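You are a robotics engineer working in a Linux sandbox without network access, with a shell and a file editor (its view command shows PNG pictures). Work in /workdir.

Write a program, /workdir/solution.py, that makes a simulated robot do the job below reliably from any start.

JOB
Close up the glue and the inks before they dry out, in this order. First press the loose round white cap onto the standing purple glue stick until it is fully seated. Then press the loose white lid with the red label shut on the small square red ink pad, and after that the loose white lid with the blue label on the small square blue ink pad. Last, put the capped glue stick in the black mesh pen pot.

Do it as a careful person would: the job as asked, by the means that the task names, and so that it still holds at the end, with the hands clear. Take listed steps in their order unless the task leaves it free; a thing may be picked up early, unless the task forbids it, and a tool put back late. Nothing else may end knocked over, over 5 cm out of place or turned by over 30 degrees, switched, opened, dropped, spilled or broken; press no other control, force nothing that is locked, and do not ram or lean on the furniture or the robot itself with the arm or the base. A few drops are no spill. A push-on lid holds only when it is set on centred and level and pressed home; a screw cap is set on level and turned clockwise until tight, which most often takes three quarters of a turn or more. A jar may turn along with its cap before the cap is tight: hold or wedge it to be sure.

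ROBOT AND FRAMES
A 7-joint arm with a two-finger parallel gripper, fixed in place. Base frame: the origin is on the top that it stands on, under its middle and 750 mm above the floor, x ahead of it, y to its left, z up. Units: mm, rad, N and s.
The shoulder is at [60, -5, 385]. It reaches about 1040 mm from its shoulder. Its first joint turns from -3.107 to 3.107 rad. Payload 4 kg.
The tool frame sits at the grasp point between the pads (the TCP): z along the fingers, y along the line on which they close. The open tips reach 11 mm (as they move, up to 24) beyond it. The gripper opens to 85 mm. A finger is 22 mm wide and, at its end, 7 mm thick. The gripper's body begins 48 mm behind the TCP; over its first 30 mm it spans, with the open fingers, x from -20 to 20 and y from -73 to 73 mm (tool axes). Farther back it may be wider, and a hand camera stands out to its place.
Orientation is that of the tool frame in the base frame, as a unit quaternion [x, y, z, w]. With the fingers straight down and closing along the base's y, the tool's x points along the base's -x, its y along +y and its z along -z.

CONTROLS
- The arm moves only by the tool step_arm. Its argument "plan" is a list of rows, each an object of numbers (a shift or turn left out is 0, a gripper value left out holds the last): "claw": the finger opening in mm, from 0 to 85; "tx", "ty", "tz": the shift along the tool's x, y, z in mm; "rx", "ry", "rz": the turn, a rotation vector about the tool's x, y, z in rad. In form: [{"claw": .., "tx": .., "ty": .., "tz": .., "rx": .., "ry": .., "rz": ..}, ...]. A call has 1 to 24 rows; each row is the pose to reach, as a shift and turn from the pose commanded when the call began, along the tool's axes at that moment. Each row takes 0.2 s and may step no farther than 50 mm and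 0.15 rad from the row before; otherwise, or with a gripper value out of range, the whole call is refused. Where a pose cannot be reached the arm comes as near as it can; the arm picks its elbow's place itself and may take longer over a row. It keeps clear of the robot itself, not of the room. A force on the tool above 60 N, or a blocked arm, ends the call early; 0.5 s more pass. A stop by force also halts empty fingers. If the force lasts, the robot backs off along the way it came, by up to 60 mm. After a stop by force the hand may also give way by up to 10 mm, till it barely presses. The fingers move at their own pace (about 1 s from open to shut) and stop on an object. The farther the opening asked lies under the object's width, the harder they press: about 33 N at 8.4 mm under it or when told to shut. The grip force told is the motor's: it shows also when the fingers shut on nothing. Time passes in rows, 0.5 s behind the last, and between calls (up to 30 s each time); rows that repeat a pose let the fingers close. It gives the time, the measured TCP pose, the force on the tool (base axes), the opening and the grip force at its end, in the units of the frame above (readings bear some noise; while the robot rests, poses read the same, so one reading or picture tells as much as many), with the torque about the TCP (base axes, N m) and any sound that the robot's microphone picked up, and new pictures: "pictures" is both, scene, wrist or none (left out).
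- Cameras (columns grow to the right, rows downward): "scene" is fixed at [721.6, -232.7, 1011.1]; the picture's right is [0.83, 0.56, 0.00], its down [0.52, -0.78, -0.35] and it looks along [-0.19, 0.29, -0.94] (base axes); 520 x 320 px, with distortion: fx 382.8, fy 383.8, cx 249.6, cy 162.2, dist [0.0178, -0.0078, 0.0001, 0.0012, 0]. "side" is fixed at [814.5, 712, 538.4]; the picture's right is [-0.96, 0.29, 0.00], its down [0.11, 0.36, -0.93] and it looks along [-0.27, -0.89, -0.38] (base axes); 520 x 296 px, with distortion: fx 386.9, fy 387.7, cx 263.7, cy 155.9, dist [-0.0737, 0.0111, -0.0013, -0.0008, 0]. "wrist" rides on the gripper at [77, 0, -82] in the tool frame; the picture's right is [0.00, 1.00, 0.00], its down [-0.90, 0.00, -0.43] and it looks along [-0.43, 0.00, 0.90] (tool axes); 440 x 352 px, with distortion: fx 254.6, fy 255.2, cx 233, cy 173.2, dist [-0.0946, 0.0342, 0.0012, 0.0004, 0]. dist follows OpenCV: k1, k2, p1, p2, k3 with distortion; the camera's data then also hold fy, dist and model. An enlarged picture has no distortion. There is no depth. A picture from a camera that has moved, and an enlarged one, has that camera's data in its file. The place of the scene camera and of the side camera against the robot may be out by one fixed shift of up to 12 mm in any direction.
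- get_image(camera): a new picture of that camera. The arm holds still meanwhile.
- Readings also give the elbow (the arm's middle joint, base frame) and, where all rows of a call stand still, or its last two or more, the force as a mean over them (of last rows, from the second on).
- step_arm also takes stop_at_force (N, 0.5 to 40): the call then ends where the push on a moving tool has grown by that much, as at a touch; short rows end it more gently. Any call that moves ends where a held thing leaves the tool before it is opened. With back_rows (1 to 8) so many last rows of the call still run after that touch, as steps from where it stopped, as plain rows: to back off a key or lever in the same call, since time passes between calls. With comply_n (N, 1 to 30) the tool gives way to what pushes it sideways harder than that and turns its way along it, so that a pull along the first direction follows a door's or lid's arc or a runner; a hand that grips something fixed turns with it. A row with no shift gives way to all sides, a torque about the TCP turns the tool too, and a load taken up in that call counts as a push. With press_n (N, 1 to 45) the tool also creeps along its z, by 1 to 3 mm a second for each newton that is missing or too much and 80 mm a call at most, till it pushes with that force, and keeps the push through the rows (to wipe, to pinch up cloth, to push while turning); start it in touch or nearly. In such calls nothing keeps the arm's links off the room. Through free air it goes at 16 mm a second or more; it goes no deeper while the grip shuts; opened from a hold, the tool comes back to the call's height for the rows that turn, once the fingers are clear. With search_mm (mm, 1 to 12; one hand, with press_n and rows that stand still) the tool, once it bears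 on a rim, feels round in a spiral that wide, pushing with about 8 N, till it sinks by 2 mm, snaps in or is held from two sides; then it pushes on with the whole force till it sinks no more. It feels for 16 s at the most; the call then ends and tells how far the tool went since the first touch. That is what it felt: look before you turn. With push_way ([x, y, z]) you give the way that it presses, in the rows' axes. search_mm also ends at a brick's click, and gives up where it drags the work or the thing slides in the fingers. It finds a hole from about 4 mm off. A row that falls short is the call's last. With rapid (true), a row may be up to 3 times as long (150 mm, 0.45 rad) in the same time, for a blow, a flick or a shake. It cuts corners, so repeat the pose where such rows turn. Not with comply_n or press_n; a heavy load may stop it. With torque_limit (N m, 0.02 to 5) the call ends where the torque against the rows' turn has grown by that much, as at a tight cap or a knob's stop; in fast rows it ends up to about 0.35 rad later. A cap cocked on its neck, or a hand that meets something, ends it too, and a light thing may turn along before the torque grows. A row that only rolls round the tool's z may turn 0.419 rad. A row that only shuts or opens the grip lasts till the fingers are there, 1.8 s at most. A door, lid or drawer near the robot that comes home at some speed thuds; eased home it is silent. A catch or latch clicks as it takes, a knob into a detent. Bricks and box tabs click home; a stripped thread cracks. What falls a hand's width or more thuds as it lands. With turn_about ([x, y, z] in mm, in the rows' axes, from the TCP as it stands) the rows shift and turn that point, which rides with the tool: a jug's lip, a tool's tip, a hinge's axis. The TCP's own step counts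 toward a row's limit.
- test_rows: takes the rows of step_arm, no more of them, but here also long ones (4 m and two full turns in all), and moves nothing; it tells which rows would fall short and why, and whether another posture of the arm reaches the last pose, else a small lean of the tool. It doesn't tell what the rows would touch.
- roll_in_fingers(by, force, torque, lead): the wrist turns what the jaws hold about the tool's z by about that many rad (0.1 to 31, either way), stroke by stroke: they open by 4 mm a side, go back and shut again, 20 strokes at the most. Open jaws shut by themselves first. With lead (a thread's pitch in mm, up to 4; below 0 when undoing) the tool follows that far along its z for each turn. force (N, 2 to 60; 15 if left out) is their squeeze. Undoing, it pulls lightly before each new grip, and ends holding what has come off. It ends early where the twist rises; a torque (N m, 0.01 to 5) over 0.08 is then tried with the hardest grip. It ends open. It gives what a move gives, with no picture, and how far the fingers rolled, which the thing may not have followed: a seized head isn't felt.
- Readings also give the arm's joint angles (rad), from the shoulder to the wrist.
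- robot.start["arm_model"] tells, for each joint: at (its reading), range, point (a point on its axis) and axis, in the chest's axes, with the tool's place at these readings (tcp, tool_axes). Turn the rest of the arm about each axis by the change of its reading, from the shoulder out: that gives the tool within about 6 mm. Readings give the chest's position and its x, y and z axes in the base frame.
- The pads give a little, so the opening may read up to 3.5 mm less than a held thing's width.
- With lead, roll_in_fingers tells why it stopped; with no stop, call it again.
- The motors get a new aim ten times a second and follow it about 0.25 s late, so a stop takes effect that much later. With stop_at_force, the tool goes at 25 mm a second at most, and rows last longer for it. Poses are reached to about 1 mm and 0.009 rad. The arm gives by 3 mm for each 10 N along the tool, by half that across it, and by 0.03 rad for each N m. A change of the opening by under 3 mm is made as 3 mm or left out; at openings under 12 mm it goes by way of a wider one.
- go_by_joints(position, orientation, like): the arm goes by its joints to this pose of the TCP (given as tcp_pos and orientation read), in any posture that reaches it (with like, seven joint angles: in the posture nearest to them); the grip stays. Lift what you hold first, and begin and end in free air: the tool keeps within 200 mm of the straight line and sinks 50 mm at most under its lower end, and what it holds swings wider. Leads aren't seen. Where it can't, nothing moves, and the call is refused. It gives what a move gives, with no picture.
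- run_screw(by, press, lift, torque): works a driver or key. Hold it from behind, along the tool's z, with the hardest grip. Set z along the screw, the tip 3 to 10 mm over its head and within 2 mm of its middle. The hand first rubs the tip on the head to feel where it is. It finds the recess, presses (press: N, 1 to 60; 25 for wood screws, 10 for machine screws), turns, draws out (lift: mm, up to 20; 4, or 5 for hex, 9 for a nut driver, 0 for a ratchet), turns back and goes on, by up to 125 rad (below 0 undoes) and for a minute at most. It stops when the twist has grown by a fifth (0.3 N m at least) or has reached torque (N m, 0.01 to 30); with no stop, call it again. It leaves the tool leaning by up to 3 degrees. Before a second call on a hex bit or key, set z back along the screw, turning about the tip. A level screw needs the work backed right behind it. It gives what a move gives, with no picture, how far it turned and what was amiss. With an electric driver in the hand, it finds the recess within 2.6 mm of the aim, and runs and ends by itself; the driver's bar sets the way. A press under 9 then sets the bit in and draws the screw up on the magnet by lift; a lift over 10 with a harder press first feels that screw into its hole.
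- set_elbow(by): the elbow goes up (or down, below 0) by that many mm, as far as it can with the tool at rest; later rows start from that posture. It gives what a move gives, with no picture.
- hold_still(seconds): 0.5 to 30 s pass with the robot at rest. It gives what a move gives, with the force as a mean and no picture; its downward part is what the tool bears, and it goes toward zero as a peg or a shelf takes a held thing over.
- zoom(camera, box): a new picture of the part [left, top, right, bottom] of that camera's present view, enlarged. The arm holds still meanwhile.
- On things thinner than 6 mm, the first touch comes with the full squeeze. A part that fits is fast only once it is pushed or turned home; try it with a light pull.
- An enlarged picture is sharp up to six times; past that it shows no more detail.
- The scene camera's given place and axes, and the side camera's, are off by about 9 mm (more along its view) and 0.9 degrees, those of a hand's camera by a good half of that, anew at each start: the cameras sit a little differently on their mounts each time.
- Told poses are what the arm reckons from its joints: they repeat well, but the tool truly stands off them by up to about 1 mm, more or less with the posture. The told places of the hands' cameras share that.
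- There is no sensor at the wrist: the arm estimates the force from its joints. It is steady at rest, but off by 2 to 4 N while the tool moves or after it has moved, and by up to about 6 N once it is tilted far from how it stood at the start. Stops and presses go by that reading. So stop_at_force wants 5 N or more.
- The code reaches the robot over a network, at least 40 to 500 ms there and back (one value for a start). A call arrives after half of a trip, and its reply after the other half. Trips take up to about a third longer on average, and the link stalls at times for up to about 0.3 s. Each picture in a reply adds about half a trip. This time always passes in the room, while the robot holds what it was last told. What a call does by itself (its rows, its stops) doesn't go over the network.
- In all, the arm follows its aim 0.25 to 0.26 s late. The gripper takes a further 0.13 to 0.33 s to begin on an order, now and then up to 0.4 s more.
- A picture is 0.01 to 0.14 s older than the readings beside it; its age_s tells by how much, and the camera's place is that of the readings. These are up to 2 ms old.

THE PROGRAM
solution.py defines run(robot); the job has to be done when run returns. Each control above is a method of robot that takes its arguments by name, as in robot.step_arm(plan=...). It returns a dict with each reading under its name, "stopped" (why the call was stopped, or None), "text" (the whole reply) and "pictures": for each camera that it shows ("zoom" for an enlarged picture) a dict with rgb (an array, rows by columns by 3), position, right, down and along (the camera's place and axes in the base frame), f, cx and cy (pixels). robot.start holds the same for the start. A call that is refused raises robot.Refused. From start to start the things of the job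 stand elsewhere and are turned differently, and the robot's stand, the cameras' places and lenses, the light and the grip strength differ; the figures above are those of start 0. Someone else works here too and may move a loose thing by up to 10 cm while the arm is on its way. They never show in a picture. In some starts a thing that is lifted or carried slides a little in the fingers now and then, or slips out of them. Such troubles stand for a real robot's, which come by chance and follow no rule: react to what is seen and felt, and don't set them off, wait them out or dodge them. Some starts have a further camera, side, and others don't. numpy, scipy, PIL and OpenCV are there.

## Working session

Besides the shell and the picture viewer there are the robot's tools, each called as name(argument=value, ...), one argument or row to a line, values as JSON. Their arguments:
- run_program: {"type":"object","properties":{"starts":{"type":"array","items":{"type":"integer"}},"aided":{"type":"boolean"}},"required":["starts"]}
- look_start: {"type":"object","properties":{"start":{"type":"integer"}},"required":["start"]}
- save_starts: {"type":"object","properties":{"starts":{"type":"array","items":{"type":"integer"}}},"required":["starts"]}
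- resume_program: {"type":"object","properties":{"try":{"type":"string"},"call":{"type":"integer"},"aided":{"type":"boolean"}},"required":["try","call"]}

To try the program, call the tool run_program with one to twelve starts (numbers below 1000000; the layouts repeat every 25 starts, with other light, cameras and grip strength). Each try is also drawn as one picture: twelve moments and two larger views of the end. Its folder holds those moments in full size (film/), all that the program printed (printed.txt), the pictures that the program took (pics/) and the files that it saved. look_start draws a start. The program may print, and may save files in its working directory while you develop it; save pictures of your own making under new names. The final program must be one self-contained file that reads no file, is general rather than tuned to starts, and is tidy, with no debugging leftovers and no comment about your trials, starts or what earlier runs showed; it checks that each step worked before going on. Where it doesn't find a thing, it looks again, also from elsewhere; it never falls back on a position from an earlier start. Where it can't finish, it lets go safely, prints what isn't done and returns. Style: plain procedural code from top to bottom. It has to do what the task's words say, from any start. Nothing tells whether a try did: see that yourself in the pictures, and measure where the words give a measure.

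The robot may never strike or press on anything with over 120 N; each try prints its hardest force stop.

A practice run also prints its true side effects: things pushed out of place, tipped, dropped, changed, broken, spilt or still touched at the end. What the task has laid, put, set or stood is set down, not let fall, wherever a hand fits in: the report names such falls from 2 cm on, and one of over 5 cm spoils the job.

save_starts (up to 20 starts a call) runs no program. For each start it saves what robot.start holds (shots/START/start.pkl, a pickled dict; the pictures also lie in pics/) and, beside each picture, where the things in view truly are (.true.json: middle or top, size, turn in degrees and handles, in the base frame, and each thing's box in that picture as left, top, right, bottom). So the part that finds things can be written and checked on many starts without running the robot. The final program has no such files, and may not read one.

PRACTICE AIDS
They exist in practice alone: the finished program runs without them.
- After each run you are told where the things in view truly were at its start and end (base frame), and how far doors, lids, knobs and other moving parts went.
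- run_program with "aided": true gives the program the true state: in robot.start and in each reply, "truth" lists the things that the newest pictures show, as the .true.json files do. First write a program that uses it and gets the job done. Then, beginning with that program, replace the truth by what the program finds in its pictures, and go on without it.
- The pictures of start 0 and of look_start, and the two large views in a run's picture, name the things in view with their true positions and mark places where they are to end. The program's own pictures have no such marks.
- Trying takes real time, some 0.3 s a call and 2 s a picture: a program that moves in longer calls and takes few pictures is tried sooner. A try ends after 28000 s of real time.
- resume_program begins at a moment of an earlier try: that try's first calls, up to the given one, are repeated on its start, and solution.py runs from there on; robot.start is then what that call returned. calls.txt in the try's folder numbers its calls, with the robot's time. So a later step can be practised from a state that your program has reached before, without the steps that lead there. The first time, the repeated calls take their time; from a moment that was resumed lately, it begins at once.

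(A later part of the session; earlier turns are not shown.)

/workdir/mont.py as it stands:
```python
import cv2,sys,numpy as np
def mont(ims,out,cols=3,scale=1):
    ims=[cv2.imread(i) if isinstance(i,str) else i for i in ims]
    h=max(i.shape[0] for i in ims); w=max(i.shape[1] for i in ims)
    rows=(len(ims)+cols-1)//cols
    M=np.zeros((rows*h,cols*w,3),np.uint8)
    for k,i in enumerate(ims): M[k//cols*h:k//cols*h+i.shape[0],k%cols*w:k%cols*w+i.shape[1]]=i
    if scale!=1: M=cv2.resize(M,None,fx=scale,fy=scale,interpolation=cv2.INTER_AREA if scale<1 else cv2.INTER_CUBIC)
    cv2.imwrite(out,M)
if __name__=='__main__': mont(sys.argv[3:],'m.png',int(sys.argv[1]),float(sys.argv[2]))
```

run_program(
  starts=[87,56,77,83],
  aided=true,
)

```text
start 87: the program ran to its end; ended at 665 s after 506 calls; force stops 0; side effects: none; picture: runs/035_start87/film.png
truly, at the start (base frame, mm): purple glue stick middle [864.0, -33.0, 44.0], turned -5.0 degrees; red ink pad middle [429.0, -191.0, 10.0], turned 83.0 degrees; blue ink pad middle [427.0, 70.0, 10.0], turned 50.0 degrees; pen pot middle [675.0, -13.0, 49.0], turned -93.0 degrees; purple glue stick cap middle [560.0, -100.0, 15.0], turned 180.0 degrees; blue ink pad lid middle [340.0, -10.0, 6.0], turned 180.0 degrees; red ink pad lid middle [330.0, -150.0, 6.0], turned 180.0 degrees; small acrylic block middle [480.0, -286.0, 12.0], turned -175.0 degrees; white card scrap middle [610.0, -283.0, 0.0], its own corners [[665.0, -242.0, 0.0], [557.0, -241.0, 0.0], [556.0, -325.0, 0.0], [664.0, -326.0, 0.0]], 100% lying open
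truly, at the end (base frame, mm): purple glue stick middle [864.0, -34.0, 44.0], turned -4.0 degrees; red ink pad middle [429.0, -191.0, 10.0], turned 83.0 degrees; blue ink pad middle [427.0, 70.0, 10.0], turned 50.0 degrees; pen pot middle [675.0, -13.0, 49.0], turned -93.0 degrees; red ink pad lid middle [330.0, -150.0, 6.0], turned 180.0 degrees; small acrylic block middle [480.0, -286.0, 12.0], turned -175.0 degrees; blue ink pad lid middle [340.0, -10.0, 6.0], turned 180.0 degrees; stamp scrubbing pad middle [190.0, -220.0, 7.0], turned 180.0 degrees; black ink pad middle [396.0, -380.0, 11.0], turned 161.0 degrees; black ink pad lid middle [396.0, -380.0, 6.0], turned 161.0 degrees; dog stamp middle [498.0, -372.0, 19.0], turned 180.0 degrees; large acrylic block middle [497.0, -373.0, 9.0], turned 0.0 degrees; white card scrap middle [610.0, -283.0, 0.0], its own corners [[665.0, -242.0, 0.0], [557.0, -241.0, 0.0], [556.0, -325.0, 0.0], [664.0, -326.0, 0.0]], 100% lying open; bowl stamp middle [185.0, -344.0, 6.0], turned 180.0 degrees; bone stamp middle [227.0, -390.0, 6.0], turned 180.0 degrees; stamp case lid middle [185.0, -369.0, 16.0], turned to -0.0 degrees (shut 0.0, open 178.0)
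truly, parts that move: stamping platform lid turns from 0 (shut) to 180 (open) degrees: -0.3 at the start, -0.3 to -0.3 on the way, -0.3 at the end; stamp case lid turns from 0 (shut) to 178 (open) degrees: -0 at the start, -0 to -0 on the way, -0 at the end; mister pump head slides from 0 (shut) to 5 (open) mm: -0 at the start, -0 to -0 on the way, -0 at the end; heat tool switch slides from 0 (shut) to 14 (open) mm: 0 at the start, 0 to 0 on the way, 0 at the end
Not done: cap the glue stick; shut the red ink pad; shut the blue ink pad; put the glue stick in the pot.

start 56: the program ran to its end; ended at 481 s after 301 calls; force stops 0; side effects: none; picture: runs/035_start56/film.png
truly, at the start (base frame, mm): purple glue stick middle [473.0, 93.0, 44.0], turned 167.0 degrees; red ink pad middle [508.0, 188.0, 10.0], turned 115.0 degrees; blue ink pad middle [501.0, -85.0, 10.0], turned -135.0 degrees; pen pot middle [269.0, 178.0, 49.0], turned -87.0 degrees; small acrylic block middle [470.0, 286.0, 12.0], turned 5.0 degrees; dog stamp middle [451.0, 372.0, 19.0], turned 0.0 degrees; large acrylic block middle [453.0, 373.0, 9.0], turned -180.0 degrees; black ink pad middle [553.0, 380.0, 11.0], turned -19.0 degrees; purple glue stick cap middle [390.0, 100.0, 15.0], turned 0.0 degrees; red ink pad lid middle [620.0, 150.0, 6.0], turned 0.0 degrees; black ink pad lid middle [553.0, 380.0, 6.0], turned -19.0 degrees; white card scrap middle [339.0, 283.0, 0.0], its own corners [[285.0, 241.0, 0.0], [393.0, 241.0, 0.0], [394.0, 325.0, 0.0], [286.0, 325.0, 0.0]], 100% lying open
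truly, at the end (base frame, mm): purple glue stick middle [586.0, 158.0, 13.0], turned 101.0 degrees; red ink pad middle [510.0, 188.0, 10.0], turned 115.0 degrees; blue ink pad middle [503.0, -85.0, 10.0], turned -135.0 degrees; pen pot middle [269.0, 178.0, 49.0], turned -87.0 degrees; purple glue stick cap middle [547.0, 150.0, 13.0], turned -79.0 degrees; stamp scrubbing pad middle [760.0, 220.0, 7.0], turned 0.0 degrees; red ink pad lid middle [510.0, 188.0, 18.0], turned -65.0 degrees; blue ink pad lid middle [503.0, -85.0, 18.0], turned -45.0 degrees; small acrylic block middle [470.0, 286.0, 12.0], turned 5.0 degrees; stamp case lid middle [765.0, 369.0, 16.0], turned to -0.0 degrees (shut 0.0, open 178.0); stamp case middle [765.0, 367.0, 5.0], turned 0.0 degrees; bone stamp middle [723.0, 390.0, 6.0], turned 0.0 degrees; black ink pad middle [553.0, 380.0, 11.0], turned -19.0 degrees; mister pump head middle [925.0, 350.0, 111.0], slid to -0.0 (shut 0.0, open 5.0); black ink pad lid middle [553.0, 380.0, 6.0], turned -19.0 degrees; heart stamp middle [805.0, 388.0, 6.0], turned 0.0 degrees
truly, parts that move: stamp case lid turns from 0 (shut) to 178 (open) degrees: -0 at the start, -0 to -0 on the way, -0 at the end; gift box roof turns from 0 (shut) to 200 (open) degrees: -0 at the start, -0 to -0 on the way, -0 at the end; heart punch lever turns from 0 (shut) to 15 (open) degrees: -0 at the start, -0 to -0 on the way, -0 at the end; mister pump head slides from 0 (shut) to 5 (open) mm: -0 at the start, -0 to -0 on the way, -0 at the end
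Not done: put the glue stick in the pot.

start 77: the program ran to its end; ended at 452 s after 361 calls; force stops 0; side effects: none; picture: runs/035_start77/film.png
truly, at the start (base frame, mm): purple glue stick middle [372.0, 45.0, 44.0], turned -101.0 degrees; red ink pad middle [977.0, 95.0, 10.0], turned -171.0 degrees; blue ink pad middle [793.0, -97.0, 10.0], turned 120.0 degrees; pen pot middle [280.0, 45.0, 49.0], turned -40.0 degrees
truly, at the end (base frame, mm): purple glue stick middle [374.0, 48.0, 44.0], turned -93.0 degrees; red ink pad middle [977.0, 95.0, 10.0], turned -171.0 degrees; blue ink pad middle [793.0, -97.0, 10.0], turned 120.0 degrees; pen pot middle [280.0, 45.0, 49.0], turned -40.0 degrees; purple glue stick cap middle [374.0, 48.0, 83.0], turned 22.0 degrees; stamping platform lid middle [160.0, 245.0, 14.0], turned to -0.3 degrees (shut 0.0, open 180.0); stamping platform middle [160.0, 249.0, 9.0], turned 0.0 degrees; woof word stamp middle [165.0, 265.0, 10.0], turned 180.0 degrees; white card scrap middle [589.0, 283.0, 0.0], its own corners [[535.0, 241.0, 0.0], [643.0, 241.0, 0.0], [644.0, 325.0, 0.0], [536.0, 325.0, 0.0]], 100% lying open; kraft card offcut middle [240.0, 425.0, 0.0], its own corners [[200.0, 431.0, 0.0], [255.0, 388.0, 0.0], [280.0, 419.0, 0.0], [225.0, 462.0, 0.0]], 100% lying open; small acrylic block middle [720.0, 286.0, 12.0], turned 5.0 degrees
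truly, parts that move: stamping platform lid turns from 0 (shut) to 180 (open) degrees: -0.3 at the start, -0.3 to -0.3 on the way, -0.3 at the end; stamp case lid turns from 0 (shut) to 178 (open) degrees: -0 at the start, -0 to -0 on the way, -0 at the end
The cap has slipped out of the fingers.
The capped stick has slipped out of the fingers.
Not done: shut the red ink pad; shut the blue ink pad; put the glue stick in the pot.

start 83: the program ran to its end; ended at 481 s after 443 calls; force stops 0; side effects: none; picture: runs/035_start83/film.png
truly, at the start (base frame, mm): purple glue stick middle [581.0, 42.0, 44.0], turned 55.0 degrees; red ink pad middle [319.0, 157.0, 10.0], turned -99.0 degrees; blue ink pad middle [405.0, -102.0, 10.0], turned -134.0 degrees; pen pot middle [280.0, -31.0, 49.0], turned 88.0 degrees
truly, at the end (base frame, mm): purple glue stick middle [581.0, 41.0, 44.0], turned 55.0 degrees; red ink pad middle [319.0, 157.0, 10.0], turned -99.0 degrees; blue ink pad middle [405.0, -102.0, 10.0], turned -134.0 degrees; pen pot middle [280.0, -31.0, 49.0], turned 88.0 degrees; gift box roof middle [40.0, 651.0, 69.0], turned to -0.0 degrees (shut 0.0, open 200.0); kraft card offcut middle [40.0, 425.0, 0.0], its own corners [[0.0, 431.0, 0.0], [55.0, 388.0, 0.0], [80.0, 419.0, 0.0], [25.0, 462.0, 0.0]], 100% lying open; red marker middle [225.0, 623.0, 6.0], turned 93.0 degrees; brown ink pad lid middle [338.0, 522.0, 18.0], turned 33.0 degrees; red card offcut middle [-40.0, 515.0, 0.0], its own corners [[-75.0, 482.0, 0.0], [8.0, 519.0, 0.0], [-5.0, 548.0, 0.0], [-88.0, 511.0, 0.0]], 100% lying open; dog house gift box middle [40.0, 673.0, 44.0], turned 0.0 degrees; brown ink pad middle [338.0, 522.0, 10.0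], turned 33.0 degrees; brown marker middle [231.0, 655.0, 6.0], turned 86.0 degrees; red marker cap middle [283.0, 628.0, 7.0], turned 93.0 degrees; brown marker cap middle [289.0, 653.0, 7.0], turned 86.0 degrees; woof word stamp middle [-35.0, 265.0, 10.0], turned 180.0 degrees; green marker middle [237.0, 702.0, 6.0], turned 92.0 degrees
truly, parts that move: stamp case lid turns from 0 (shut) to 178 (open) degrees: -0 at the start, -0 to -0 on the way, -0 at the end; stamping platform lid turns from 0 (shut) to 180 (open) degrees: -0.3 at the start, -0.3 to -0.3 on the way, -0.3 at the end; heart punch lever turns from 0 (shut) to 15 (open) degrees: -0 at the start, -0 to -0 on the way, -0 at the end; bone punch lever turns from 0 (shut) to 15 (open) degrees: -0 at the start, -0 to -0 on the way, -0 at the end; gift box roof turns from 0 (shut) to 200 (open) degrees: -0 at the start, -0 to -0 on the way, -0 at the end; mister pump head slides from 0 (shut) to 5 (open) mm: -0 at the start, -0 to -0 on the way, -0 at the end
Not done: shut the red ink pad; shut the blue ink pad; put the glue stick in the pot.
```

```bash
cd /workdir && python3 summ.py "035*"; for s in 87 56 77 83; do echo == $s; grep -n "DROP\|PLAN" runs/035_start$s/out.txt | cut -c1-150; done; sed -n '/DROP cap/,$p' runs/035_start87/out.txt | head -60 | cut -c1-180
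```

```text
035_start56 cal 0.89 | init visits 8 F1 gbj0 | cap aim2 tk1 pr1 F28 vF1 | red  aim1 tk4 pr1 F28 turn2 | blue aim2 tk2 pr1 F27 | pot aim0 tk1 pr0 F0 turn1
    low: {'pot': 0.6, 'blue pad': 0.56, 'blue lid': 0.87, 'red pad': 0.52, 'stick': 0.56, 'red lid': 0.65, 'cap': 0.77, 'capped stick': 0.69}
035_start77 cal 0.98 | init visits 7 F0 gbj0 | cap aim2 tk4 pr1 F33 turn2 slip1 | red  aim1 tk12 pr0 F-2 gbj2 slip1
    low: {'pot': 0.57, 'stick': 0.79, 'blue pad': 0.72, 'blue lid': 0.92, 'red pad': 0.63, 'red lid': 0.8, 'cap': 0.88, 'capped stick': 0.8}
035_start83 cal 0.89 | init visits 7 F0 gbj0 | cap aim2 tk1 pr1 F24 | red  aim0 tk2 pr0 F0 vF30 gbj1 srch1 turn1
    low: {'pot': 0.53, 'stick': 0.66, 'blue pad': 0.71, 'blue lid': 0.88, 'red pad': 0.7, 'red lid': 0.7, 'cap': 0.81}
035_start87 cal 0.95 | init visits 7 F0 gbj0 | cap aim1 tk13 pr0 F0 vF27 tF12 srch4 turn12
    low: {'pot': 0.75, 'stick': 0.71, 'blue pad': 0.69, 'blue lid': 0.91, 'red pad': 0.76, 'red lid': 0.91, 'cap': 0.65}
== 87
1:PLAN 0
76:    DROP cap [863.2 -31.3 124.2] up-0.94 yaw4 swing[ 2. 20.] twist-6
== 56
1:PLAN 1
115:    DROP stale stick
180:  DROP red lid [620.8 150.5  74. ] up-0.09 yaw47 swing[48. 70.] twist-34
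303:    DROP blue lid [506.7 -91.8  45.6] up-1.00 yaw-45 swing[0. 0.] twist34
381:  DROP capped stick [621.8 107.8 114.6] up-0.82 yaw11 swing[-0. 35.] twist-0
== 77
1:PLAN 0
136:    DROP cap [374.9  46.1 121.8] up-1.00 yaw10 swing[0. 0.] twist-2
209:    DROP red lid [990.5  98.3  53. ] up-0.71 yaw9 swing[ 2. 45.] twist-3
== 83
1:PLAN 1
68:    DROP stale stick
125:  DROP red lid [669.8 149.3  76.5] up-0.09 yaw-20 swing[-48.  70.] twist34
    DROP cap [863.2 -31.3 124.2] up-0.94 yaw4 swing[ 2. 20.] twist-6
    set_aside 
   -> set_on_base False
  visit cap
    #88 rec cap | 0.41 [ 993.7 -145.7   29. ] up-1.00 yaw-0 | 0.38 [955.6  26.5  29. ] up-1.00 yaw-0
    #89 fit cap W 0.23 c0.89 [ 994.7 -148.1   29. ] up-1.00 yaw-0
    #90 fit cap W 0.00 c0.00 [866.8 -31.1   0. ] up1.00 yaw15
    #91 rec cap | 0.18 [ 994.4 -147.5   29. ] up-1.00 yaw-0
    #92 fit cap W 0.10 c1.00 [955.7  26.3  29. ] up-1.00 yaw-0
    #93 fit cap W 0.00 c0.00 [866.8 -31.1   0. ] up1.00 yaw15
    #94 rec cap | 0.11 [951.3  24.3  29. ] up-1.00 yaw-0 | 0.06 [994.8  29.    0. ] up1.00 yaw-0
    #95 fit cap W 0.18 c0.09 [864.9 -32.6   0. ] up1.00 yaw15
    #96 fit cap W 0.36 c0.09 [864.9 -32.6   0. ] up1.00 yaw15
    #97 rec cap
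    #98 fit cap W 0.24 c0.96 [865.8 -23.6  82.1] up0.94 yaw-1
    #99 fit cap W 0.26 c0.96 [865.3 -23.7  83.1] up0.94 yaw-1
    #100 fit cap W 0.23 c0.96 [865.2 -23.7  83.6] up0.93 yaw-1
    #101 fit cap W 0.33 c0.81 [864.  -32.9  67.7] up1.00 yaw15
    #102 fit cap W 0.33 c0.81 [864.2 -32.9  67.2] up1.00 yaw15
    #103 fit cap W 0.34 c0.81 [864.3 -32.9  67.1] up1.00 yaw15
    #104 fit cap W 0.29 c0.06 [863.5 -32.7  11.6] up0.97 yaw15
    #105 fit cap W 0.31 c0.09 [861.8 -32.5  13.7] up0.93 yaw8
    #106 fit cap W 0.33 c0.12 [861.  -32.4  14.9] up0.91 yaw4
   -> visit False
  search 
    #111 fit cap F 0.43 c1.00 [ 217.9 -342.1   12.4] up-0.00 yaw-178
    #112 fit cap F 0.00 c0.00 [866.8 -31.1   0. ] up1.00 yaw15
    #113 rec cap | 0.41 [ 206.4 -311.8   12.5] up-0.00 yaw-11 | 0.30 [ 209.1 -317.5   29. ] up-1.00 yaw-0
    #114 fit cap F 0.43 c1.00 [776.  101.9  12.5] up0.00 yaw-1
    #115 fit cap F 0.00 c0.00 [866.8 -31.1   0. ] up1.00 yaw15
    #116 rec cap | 0.45 [776.1  73.4  12.5] up-0.00 yaw180 | 0.44 [806.1 112.   12.5] up0.00 yaw-91
    #117 fit cap F 0.42 c0.98 [759.2 121.9  12.5] up0.00 yaw129
    #118 fit cap F 0.00 c0.00 [866.8 -31.1   0. ] up1.00 yaw15
    #119 rec cap | 0.43 [762.5 117.3  29. ] up-1.00 yaw0 | 0.41 [768.1 133.6  29. ] up-1.00 yaw-0
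    #120 fit cap F 0.39 c1.00 [   2.1 -334.2   12.5] up-0.00 yaw9
    #121 fit cap F 0.00 c0.00 [866.8 -31.1   0. ] up1.00 yaw15
    #122 rec cap | 0.44 [  13.3 -361.8   12.5] up0.00 yaw-172 | 0.31 [ -12.6 -352.5    0. ] up1.00 yaw-0
    #127 fit cap F 0.22 c0.00 [896.4 -18.6  12.5] up-0.00 yaw-78
    #128 fit cap F 0.21 c0.03 [863.8 -32.6  -0. ] up1.00 yaw15
    #129 rec cap | 0.16 [864.1 -17.7  29. ] up-1.00 yaw0
    #130 fit cap F 0.48 c0.81 [547.5 -46.5  29. ] up-1.00 yaw-8
    #131 fit cap F 0.00 c0.00 [866.8 -31.1   0. ] up1.00 yaw15
    #132 rec cap | 0.50 [567.1 -38.3  29. ] up-1.00 yaw0 | 0.49 [553.  -27.9  29. ] up-1.00 yaw-0
    #133 fit cap F 0.41 c1.00 [384.4  11.9  -0. ] up1.00 yaw0
    #134 fit cap F 0.00 c0.00 [866.8 -31.1   0. ] up1.00 yaw15
    #135 rec cap | 0.47 [393.8  24.7  12.5] up-0.00 yaw2 | 0.43 [345.2   5.6  12.5] up-0.00 yaw70
    #136 fit cap F 0.32 c0.86 [ 402.1 -181.4   12.4] up-0.00 yaw171
    #137 fit cap F 0.00 c0.00 [866.8 -31.1   0. ] up1.00 yaw15
    #138 rec cap | 0.31 [ 411.9 -142.4   -0. ] up1.00 yaw0 | 0.26 [ 434.1 -149.3   29. ] up-1.00 yaw0
    #139 fit cap F 0.34 c0.86 [ 414.3 -178.2   20.5] up-0.01 yaw170
    #140 fit cap F 0.33 c0.87 [ 414.  -178.5   20.3] up-0.01 yaw171
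    #141 fit cap F 0.32 c0.87 [ 413.7 -178.6   20.1] up-0.01 yaw171
    visit cap
      #144 rec cap | 0.49 [ 490.9 -253.8   29. ] up-1.00 yaw-0 | 0.44 [ 503.6 -255.2   29. ] up-1.00 yaw0
      #145 fit cap W 0.28 c0.99 [ 490.5 -253.3   28.9] up-1.00 yaw-8
      #146 fit cap W 0.00 c0.00 [866.8 -31.1   0. ] up1.00 yaw15
      #147 rec cap | 0.34 [ 469.9 -283.5   12.5] up0.00 yaw49 | 0.32 [ 481.5 -284.8   29.1] up-1.00 yaw-0
      #148 fit cap W 0.16 c0.55 [618.7 160.1  12.5] up-0.00 yaw88
      #149 fit cap W 0.00 c0.00 [866.8 -31.1   0. ] up1.00 yaw15
      #150 rec cap
```

```bash
cd /workdir && python3 rep.py 3 1.0 035_start87:88,100,103 && cp m.png m1.png; echo == 56; sed -n '381,$p' runs/035_start56/out.txt | head -40 | cut -c1-180; echo == 77; sed -n '209,$p' runs/035_start77/out.txt | grep -v "fit\|rec" | head -70 | cut -c1-160;  echo == 83; sed -n '125,$p' runs/035_start83/out.txt | head -50 | cut -c1-180
```

```text
== 56
  DROP capped stick [621.8 107.8 114.6] up-0.82 yaw11 swing[-0. 35.] twist-0
  stick_in_pot 
    visit pot
      #336 rec pot | 0.60 [269.8 179.    0.1] up1.00 yaw-0
      #337 fit pot W 0.56 c0.65 [268.7 177.6   0.6] up1.00 yaw-0
      #338 fit pot W 0.69 c0.66 [268.8 177.6   0.9] up1.00 yaw-0
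     -> visit True
   -> stick_in_pot False
  visit pot
    #340 rec pot | 0.56 [269.6 178.9   0.2] up1.00 yaw0
    #341 fit pot W 0.59 c0.65 [268.5 177.3   0.6] up1.00 yaw-0
    #342 fit pot W 0.70 c0.65 [268.5 177.4   0.8] up1.00 yaw-0
   -> visit True
  visit capped stick
    #344 rec capped stick | 0.80 [628.9 166.   12.5] up0.00 yaw-79 | 0.37 [693.8 254.1  12.4] up0.00 yaw89
    #345 fit capped stick W 0.70 c0.88 [628.4 165.6  12.9] up0.00 yaw-79
    #346 fit capped stick W 0.12 c0.00 [647.8 116.5   0.1] up1.00 yaw-5
    #347 rec capped stick | 0.71 [628.5 165.5  12.9] up0.00 yaw-79 | 0.31 [533.3 147.3  12.5] up0.00 yaw101
    #348 fit capped stick W 0.04 c0.00 [645.6 116.2  -0. ] up1.00 yaw-5
    #349 fit capped stick W 0.10 c0.00 [645.6 116.2  -0. ] up1.00 yaw-5
    #350 rec capped stick
   -> visit True
  turn_over capped stick
   -> turn_over False
 -> stow_stick False
set_aside 
== 77
    DROP red lid [990.5  98.3  53. ] up-0.71 yaw9 swing[ 2. 45.] twist-3
    set_aside 
   -> set_on_base False
  visit red lid
    go_by_joints [0.08, 1.103, -0.031, 1.127, 0.038, 0.229, -0.014] [874.7  83.2 142.2] up-0.78 yaw6 [878.9  83.6 156.8] up-0.77 yaw6
     -> go_by_joints True
   -> visit True
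  visit capped stick
   -> visit True
  take capped stick [372.   45.7  99.5] up-1.00 yaw8 swing[ 0. -0.] twist-0 w25
    step {'stop_at_force': 7} [371.6  45.3 100. ] F [ 1.6 -0.9  0.9]  
   -> take True 25.2
  put_down [372.   45.8   0. ] up1.00 yaw0 swing[0. 0.] twist-0
    grip True [-0.41 -0.08 -0.25] [ 0.  -0.1  0. ] 25.2
    step {'stop_at_force': 7} [372.5  46.2 100.1] F [ 1.1 -1.6  2.4]  stopped in row 3: the force on the tool changed by as much as was asked; the commanded pos
    let_go 
  visit red lid
   -> visit True
  visit capped stick
   -> visit True
  take capped stick [372.6  45.6  99.6] up-1.00 yaw8 swing[-0.  0.] twist0 w25
    step {'stop_at_force': 7} [372.7  46.1  99.6] F [-1.7  0.7  0.6]  
   -> take True 25.2
  put_down [372.6  45.6   0. ] up1.00 yaw-0 swing[0. 0.] twist0
    step {} [372.8  46.2 220.9] F [ 1.9 -2.1 -1.5]  stopped in row 4: the held thing left the tool; the commanded pose is now the measured one
  visit red lid
   -> visit True
  visit capped stick
   -> visit True
  take capped stick [370.9  46.9  99.4] up-1.00 yaw9 swing[ 0. -0.] twist-0 w25
    step {'stop_at_force': 7} [370.6  46.4  98.9] F [3.2 0.2 2.6]  
   -> take True 24.8
  put_down [370.9  47.    0. ] up1.00 yaw-0 swing[-0.  0.] twist0
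    grip True [ 0.27 -0.54 -0.03] [0.2 0.  0. ] 24.8
    step {'stop_at_force': 7} [370.6  47.2  99.9] F [ 0.4 -2.5  2.1]  stopped in row 3: the force on the tool changed by as much as was asked; the commanded pos
    let_go 
  visit red lid
   -> visit True
  visit capped stick
   -> visit True
  take capped stick [371.3  47.4  99.7] up-1.00 yaw9 swing[ 0. -0.] twist-0 w25
    step {'stop_at_force': 7} [371.   47.6 100.3] F [ 2.3 -3.4  0. ]  
   -> take True 24.8
  put_down [371.2  47.4   0. ] up1.00 yaw0 swing[-0.  0.] twist-0
    grip True [0.29 0.16 0.03] [-0.2  0.  -0. ] 24.8
    step {'stop_at_force': 7} [371.6  47.6 100.5] F [ 1.7 -1.7  1.5]  stopped in row 3: the force on the tool changed by as much as was asked; the commanded pos
    let_go 
  visit red lid
   -> visit True
  visit capped stick
   -> visit True
  take capped stick [372.3  47.4  99.6] up-1.00 yaw9 swing[-0.  0.] twist0 w25
    step {'stop_at_force': 7} [372.3  47.9  99.3] F [ 0.3 -1.1  1.7]  
   -> take True 24.8
  put_down [372.3  47.4   0. ] up1.00 yaw0 swing[-0.  0.] twist-0
    grip True [ 0.04  0.26 -0.06] [-0.3 -0.1 -0. ] 24.8
    step {'stop_at_force': 7} [372.6  47.6  99.5] F [0.4 1.2 0.6]  stopped in row 3: the force on the tool changed by as much as was asked; the commanded pose n
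    let_go 
  visit red lid
   -> visit True
  visit capped stick
   -> visit True
  take capped stick [371.7  47.3  99.9] up-1.00 yaw9 swing[ 0. -0.] twist-0 w25
    step {'stop_at_force': 7} [372.2  47.4  99.1] F [ 0.1 -0.6 -0.7]  
   -> take True 24.8
  put_down [371.6  47.4   0. ] up1.00 yaw-0 swing[-0. -0.] twist-0
    grip True [-0.2  -0.38  0.01] [ 0.2 -0.  -0. ] 24.8
    step {'stop_at_force': 7} [372.7  46.6  99.8] F [ 0.9 -1.9  0.8]  stopped in row 3: the force on the tool changed by as much as was asked; the commanded pos
    let_go 
  visit red lid
== 83
  DROP red lid [669.8 149.3  76.5] up-0.09 yaw-20 swing[-48.  70.] twist34
  visit red pad
    #114 rec red pad | 0.58 [319.5 157.   -0.2] up1.00 yaw81
    #115 fit red pad W 0.70 c0.99 [319.4 156.4  -0.2] up1.00 yaw81
    #116 fit red pad W 0.70 c0.99 [319.3 156.4  -0.3] up1.00 yaw81
   -> visit True
  visit red lid
    #119 rec red lid | 0.47 [652.5 156.3  12. ] up-1.00 yaw76 | 0.28 [710.9 337.2  12. ] up-1.00 yaw19
    #120 fit red lid W 0.70 c0.80 [650.3 155.6  12.9] up-1.00 yaw68
    #121 fit red lid W 0.13 c0.00 [695.9 140.7   0. ] up1.00 yaw160
    #122 rec red lid | 0.70 [650.3 155.6  12.9] up-1.00 yaw68
    #123 fit red lid W 0.05 c0.00 [695.  145.2  -0. ] up1.00 yaw167
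    #124 fit red lid W 0.11 c0.00 [687.1 143.    0. ] up1.00 yaw159
    #125 rec red lid | 0.70 [650.3 155.6  12.7] up-1.00 yaw68
   -> visit True
  turn_over red lid
    take red lid [652.3 160.6  24.4] up-0.91 yaw68 swing[-20. -15.] twist-53 w50
      #126 fit red lid W 0.72 c0.80 [650.5 156.1  12.9] up-1.00 yaw68
      #127 fit red lid W 0.79 c0.80 [650.5 156.1  12.9] up-1.00 yaw68
      #128 rec red lid | 0.70 [650.5 156.   12.8] up-1.00 yaw68
      step {'stop_at_force': 7} [651.  161.1  23.8] F [-0.4  1.3  0.9]  
     -> take True 50.0
    put_down [646.5 160.3  25. ] up-0.00 yaw-52 swing[-60.  24.] twist68
      #129 fit red lid W 0.76 c0.80 [646.1 159.2  38.8] up0.00 yaw46
      #130 fit red lid W 0.74 c0.80 [646.1 159.2  38.8] up0.00 yaw45
      grip True [ 0.7   0.03 -0.5 ] [ 0.   0.2 -0. ] 50.0
      step {'stop_at_force': 7} [639.5 168.6  30.7] F [-1.3  0.1  0.5]  stopped in row 3: the force on the tool changed by as much as was asked; the commanded pose now lies
      let_go 
   -> turn_over True
  visit red lid
    #133 rec red lid | 0.41 [577.5 394.2  12. ] up-1.00 yaw71 | 0.28 [709.7 345.2  12. ] up-1.00 yaw29
    #134 fit red lid W 0.36 c0.79 [577.5 394.3  11.8] up-1.00 yaw72
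    #135 fit red lid W 0.00 c0.00 [646.3 159.9  26.6] up0.00 yaw159
    #136 rec red lid | 0.37 [598.1 385.9  12. ] up-1.00 yaw60
    #137 fit red lid W 0.25 c0.13 [647.6 158.9  26.6] up0.01 yaw155
    #138 fit red lid W 0.47 c0.13 [647.6 158.9  26.6] up0.01 yaw155
    #139 rec red lid | 0.20 [621.2 161.4  12. ] up-1.00 yaw38
   -> visit False
  search 
    #144 fit red lid F 0.55 c0.80 [595.8 406.7  12. ] up-1.00 yaw72
    #145 fit red lid F 0.00 c0.00 [646.3 159.9  26.6] up0.00 yaw159
    #146 rec red lid | 0.58 [595.8 406.7  12. ] up-1.00 yaw71
    #147 fit red lid F 0.24 c0.80 [ 410.  -157.2   12. ] up-1.00 yaw-1
    #148 fit red lid F 0.00 c0.00 [646.3 159.9  26.6] up0.00 yaw159
    #149 rec red lid | 0.21 [ 411.2 -156.3   12. ] up-1.00 yaw0
    #150 fit red lid F 0.29 c0.80 [ 409.6 -156.    19.6] up-1.00 yaw0
    #151 fit red lid F 0.30 c0.80 [ 409.5 -152.7   19.6] up-0.99 yaw1
    #152 fit red lid F 0.30 c0.80 [ 409.5 -155.    20.1] up-0.99 yaw1
    #153 fit red lid F 0.31 c0.50 [340.7 538.3  12.1] up-1.00 yaw33
    #154 fit red lid F 0.00 c0.00 [646.3 159.9  26.6] up0.00 yaw159
```

View /workdir/m1.png

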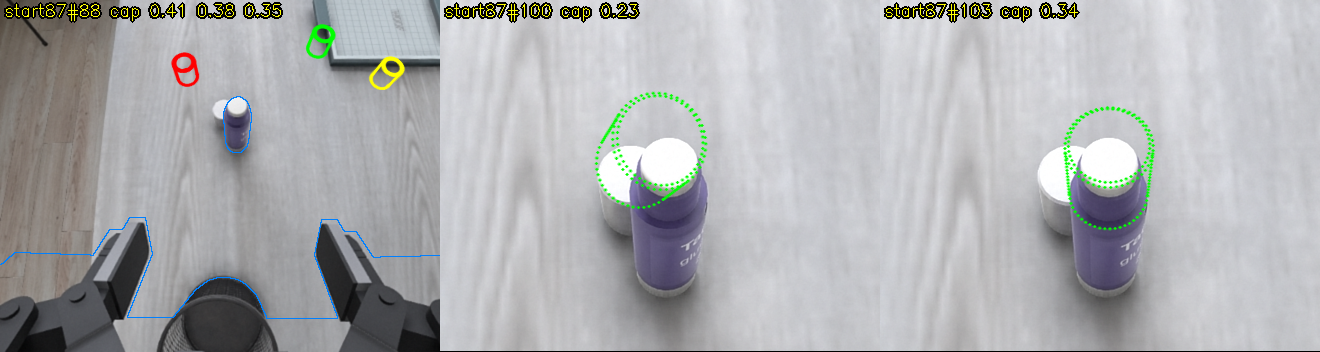

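```bash
cd /workdir && sed -n '209,$p' runs/035_start77/out.txt | head -24 | cut -c1-160; K=$(sed -n '209,$p' runs/035_start77/out.txt | grep -m1 -B1 -e "-> visit True" | head -1 | sed 's/ *#\([0-9]*\).*/\1/'); python3 rep.py 3 1.0 035_start77:$K 035_start56:344,345 035_start83:130,133,138
```

```text
    DROP red lid [990.5  98.3  53. ] up-0.71 yaw9 swing[ 2. 45.] twist-3
    set_aside 
   -> set_on_base False
  visit red lid
    go_by_joints [0.08, 1.103, -0.031, 1.127, 0.038, 0.229, -0.014] [874.7  83.2 142.2] up-0.78 yaw6 [878.9  83.6 156.8] up-0.77 yaw6
     -> go_by_joints True
    #171 rec red lid | 0.40 [979.7 196.7  12. ] up-1.00 yaw10 | 0.36 [975.9 329.5  12. ] up-1.00 yaw8
    #172 fit red lid W 0.32 c0.73 [976.7 198.1  12.1] up-1.00 yaw1
    #173 fit red lid W 0.00 c0.00 [997.5  99.4   0. ] up1.00 yaw9
    #174 rec red lid | 0.26 [983.7 216.5  12.1] up-1.00 yaw-0
    #175 fit red lid W 0.27 c0.80 [966.6 333.   12.1] up-1.00 yaw-0
    #176 fit red lid W 0.00 c0.00 [997.5  99.4   0. ] up1.00 yaw9
    #177 rec red lid
    #178 fit red lid W 0.19 c0.80 [919.6 185.1  12.1] up-1.00 yaw88
    #179 fit red lid W 0.00 c0.00 [997.5  99.4   0. ] up1.00 yaw9
    #180 rec red lid
    #181 fit red lid W 0.12 c0.19 [1004.3   98.2    0.1] up1.00 yaw10
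    #182 fit red lid W 0.21 c0.19 [1004.3   98.2    0.1] up1.00 yaw10
    #183 rec red lid
    #184 fit red lid W 0.38 c0.38 [1002.    98.8   11.2] up0.98 yaw9
    #185 fit red lid W 0.50 c0.60 [1007.3   99.7    9.7] up0.94 yaw9
    #186 fit red lid W 0.79 c0.76 [1004.8   99.2   10.4] up0.91 yaw9
    #187 fit red lid W 0.28 c0.22 [973.3  95.4  10. ] up0.97 yaw8
    #188 fit red lid W 0.31 c0.13 [977.1  96.3  10.3] up1.00 yaw10
```

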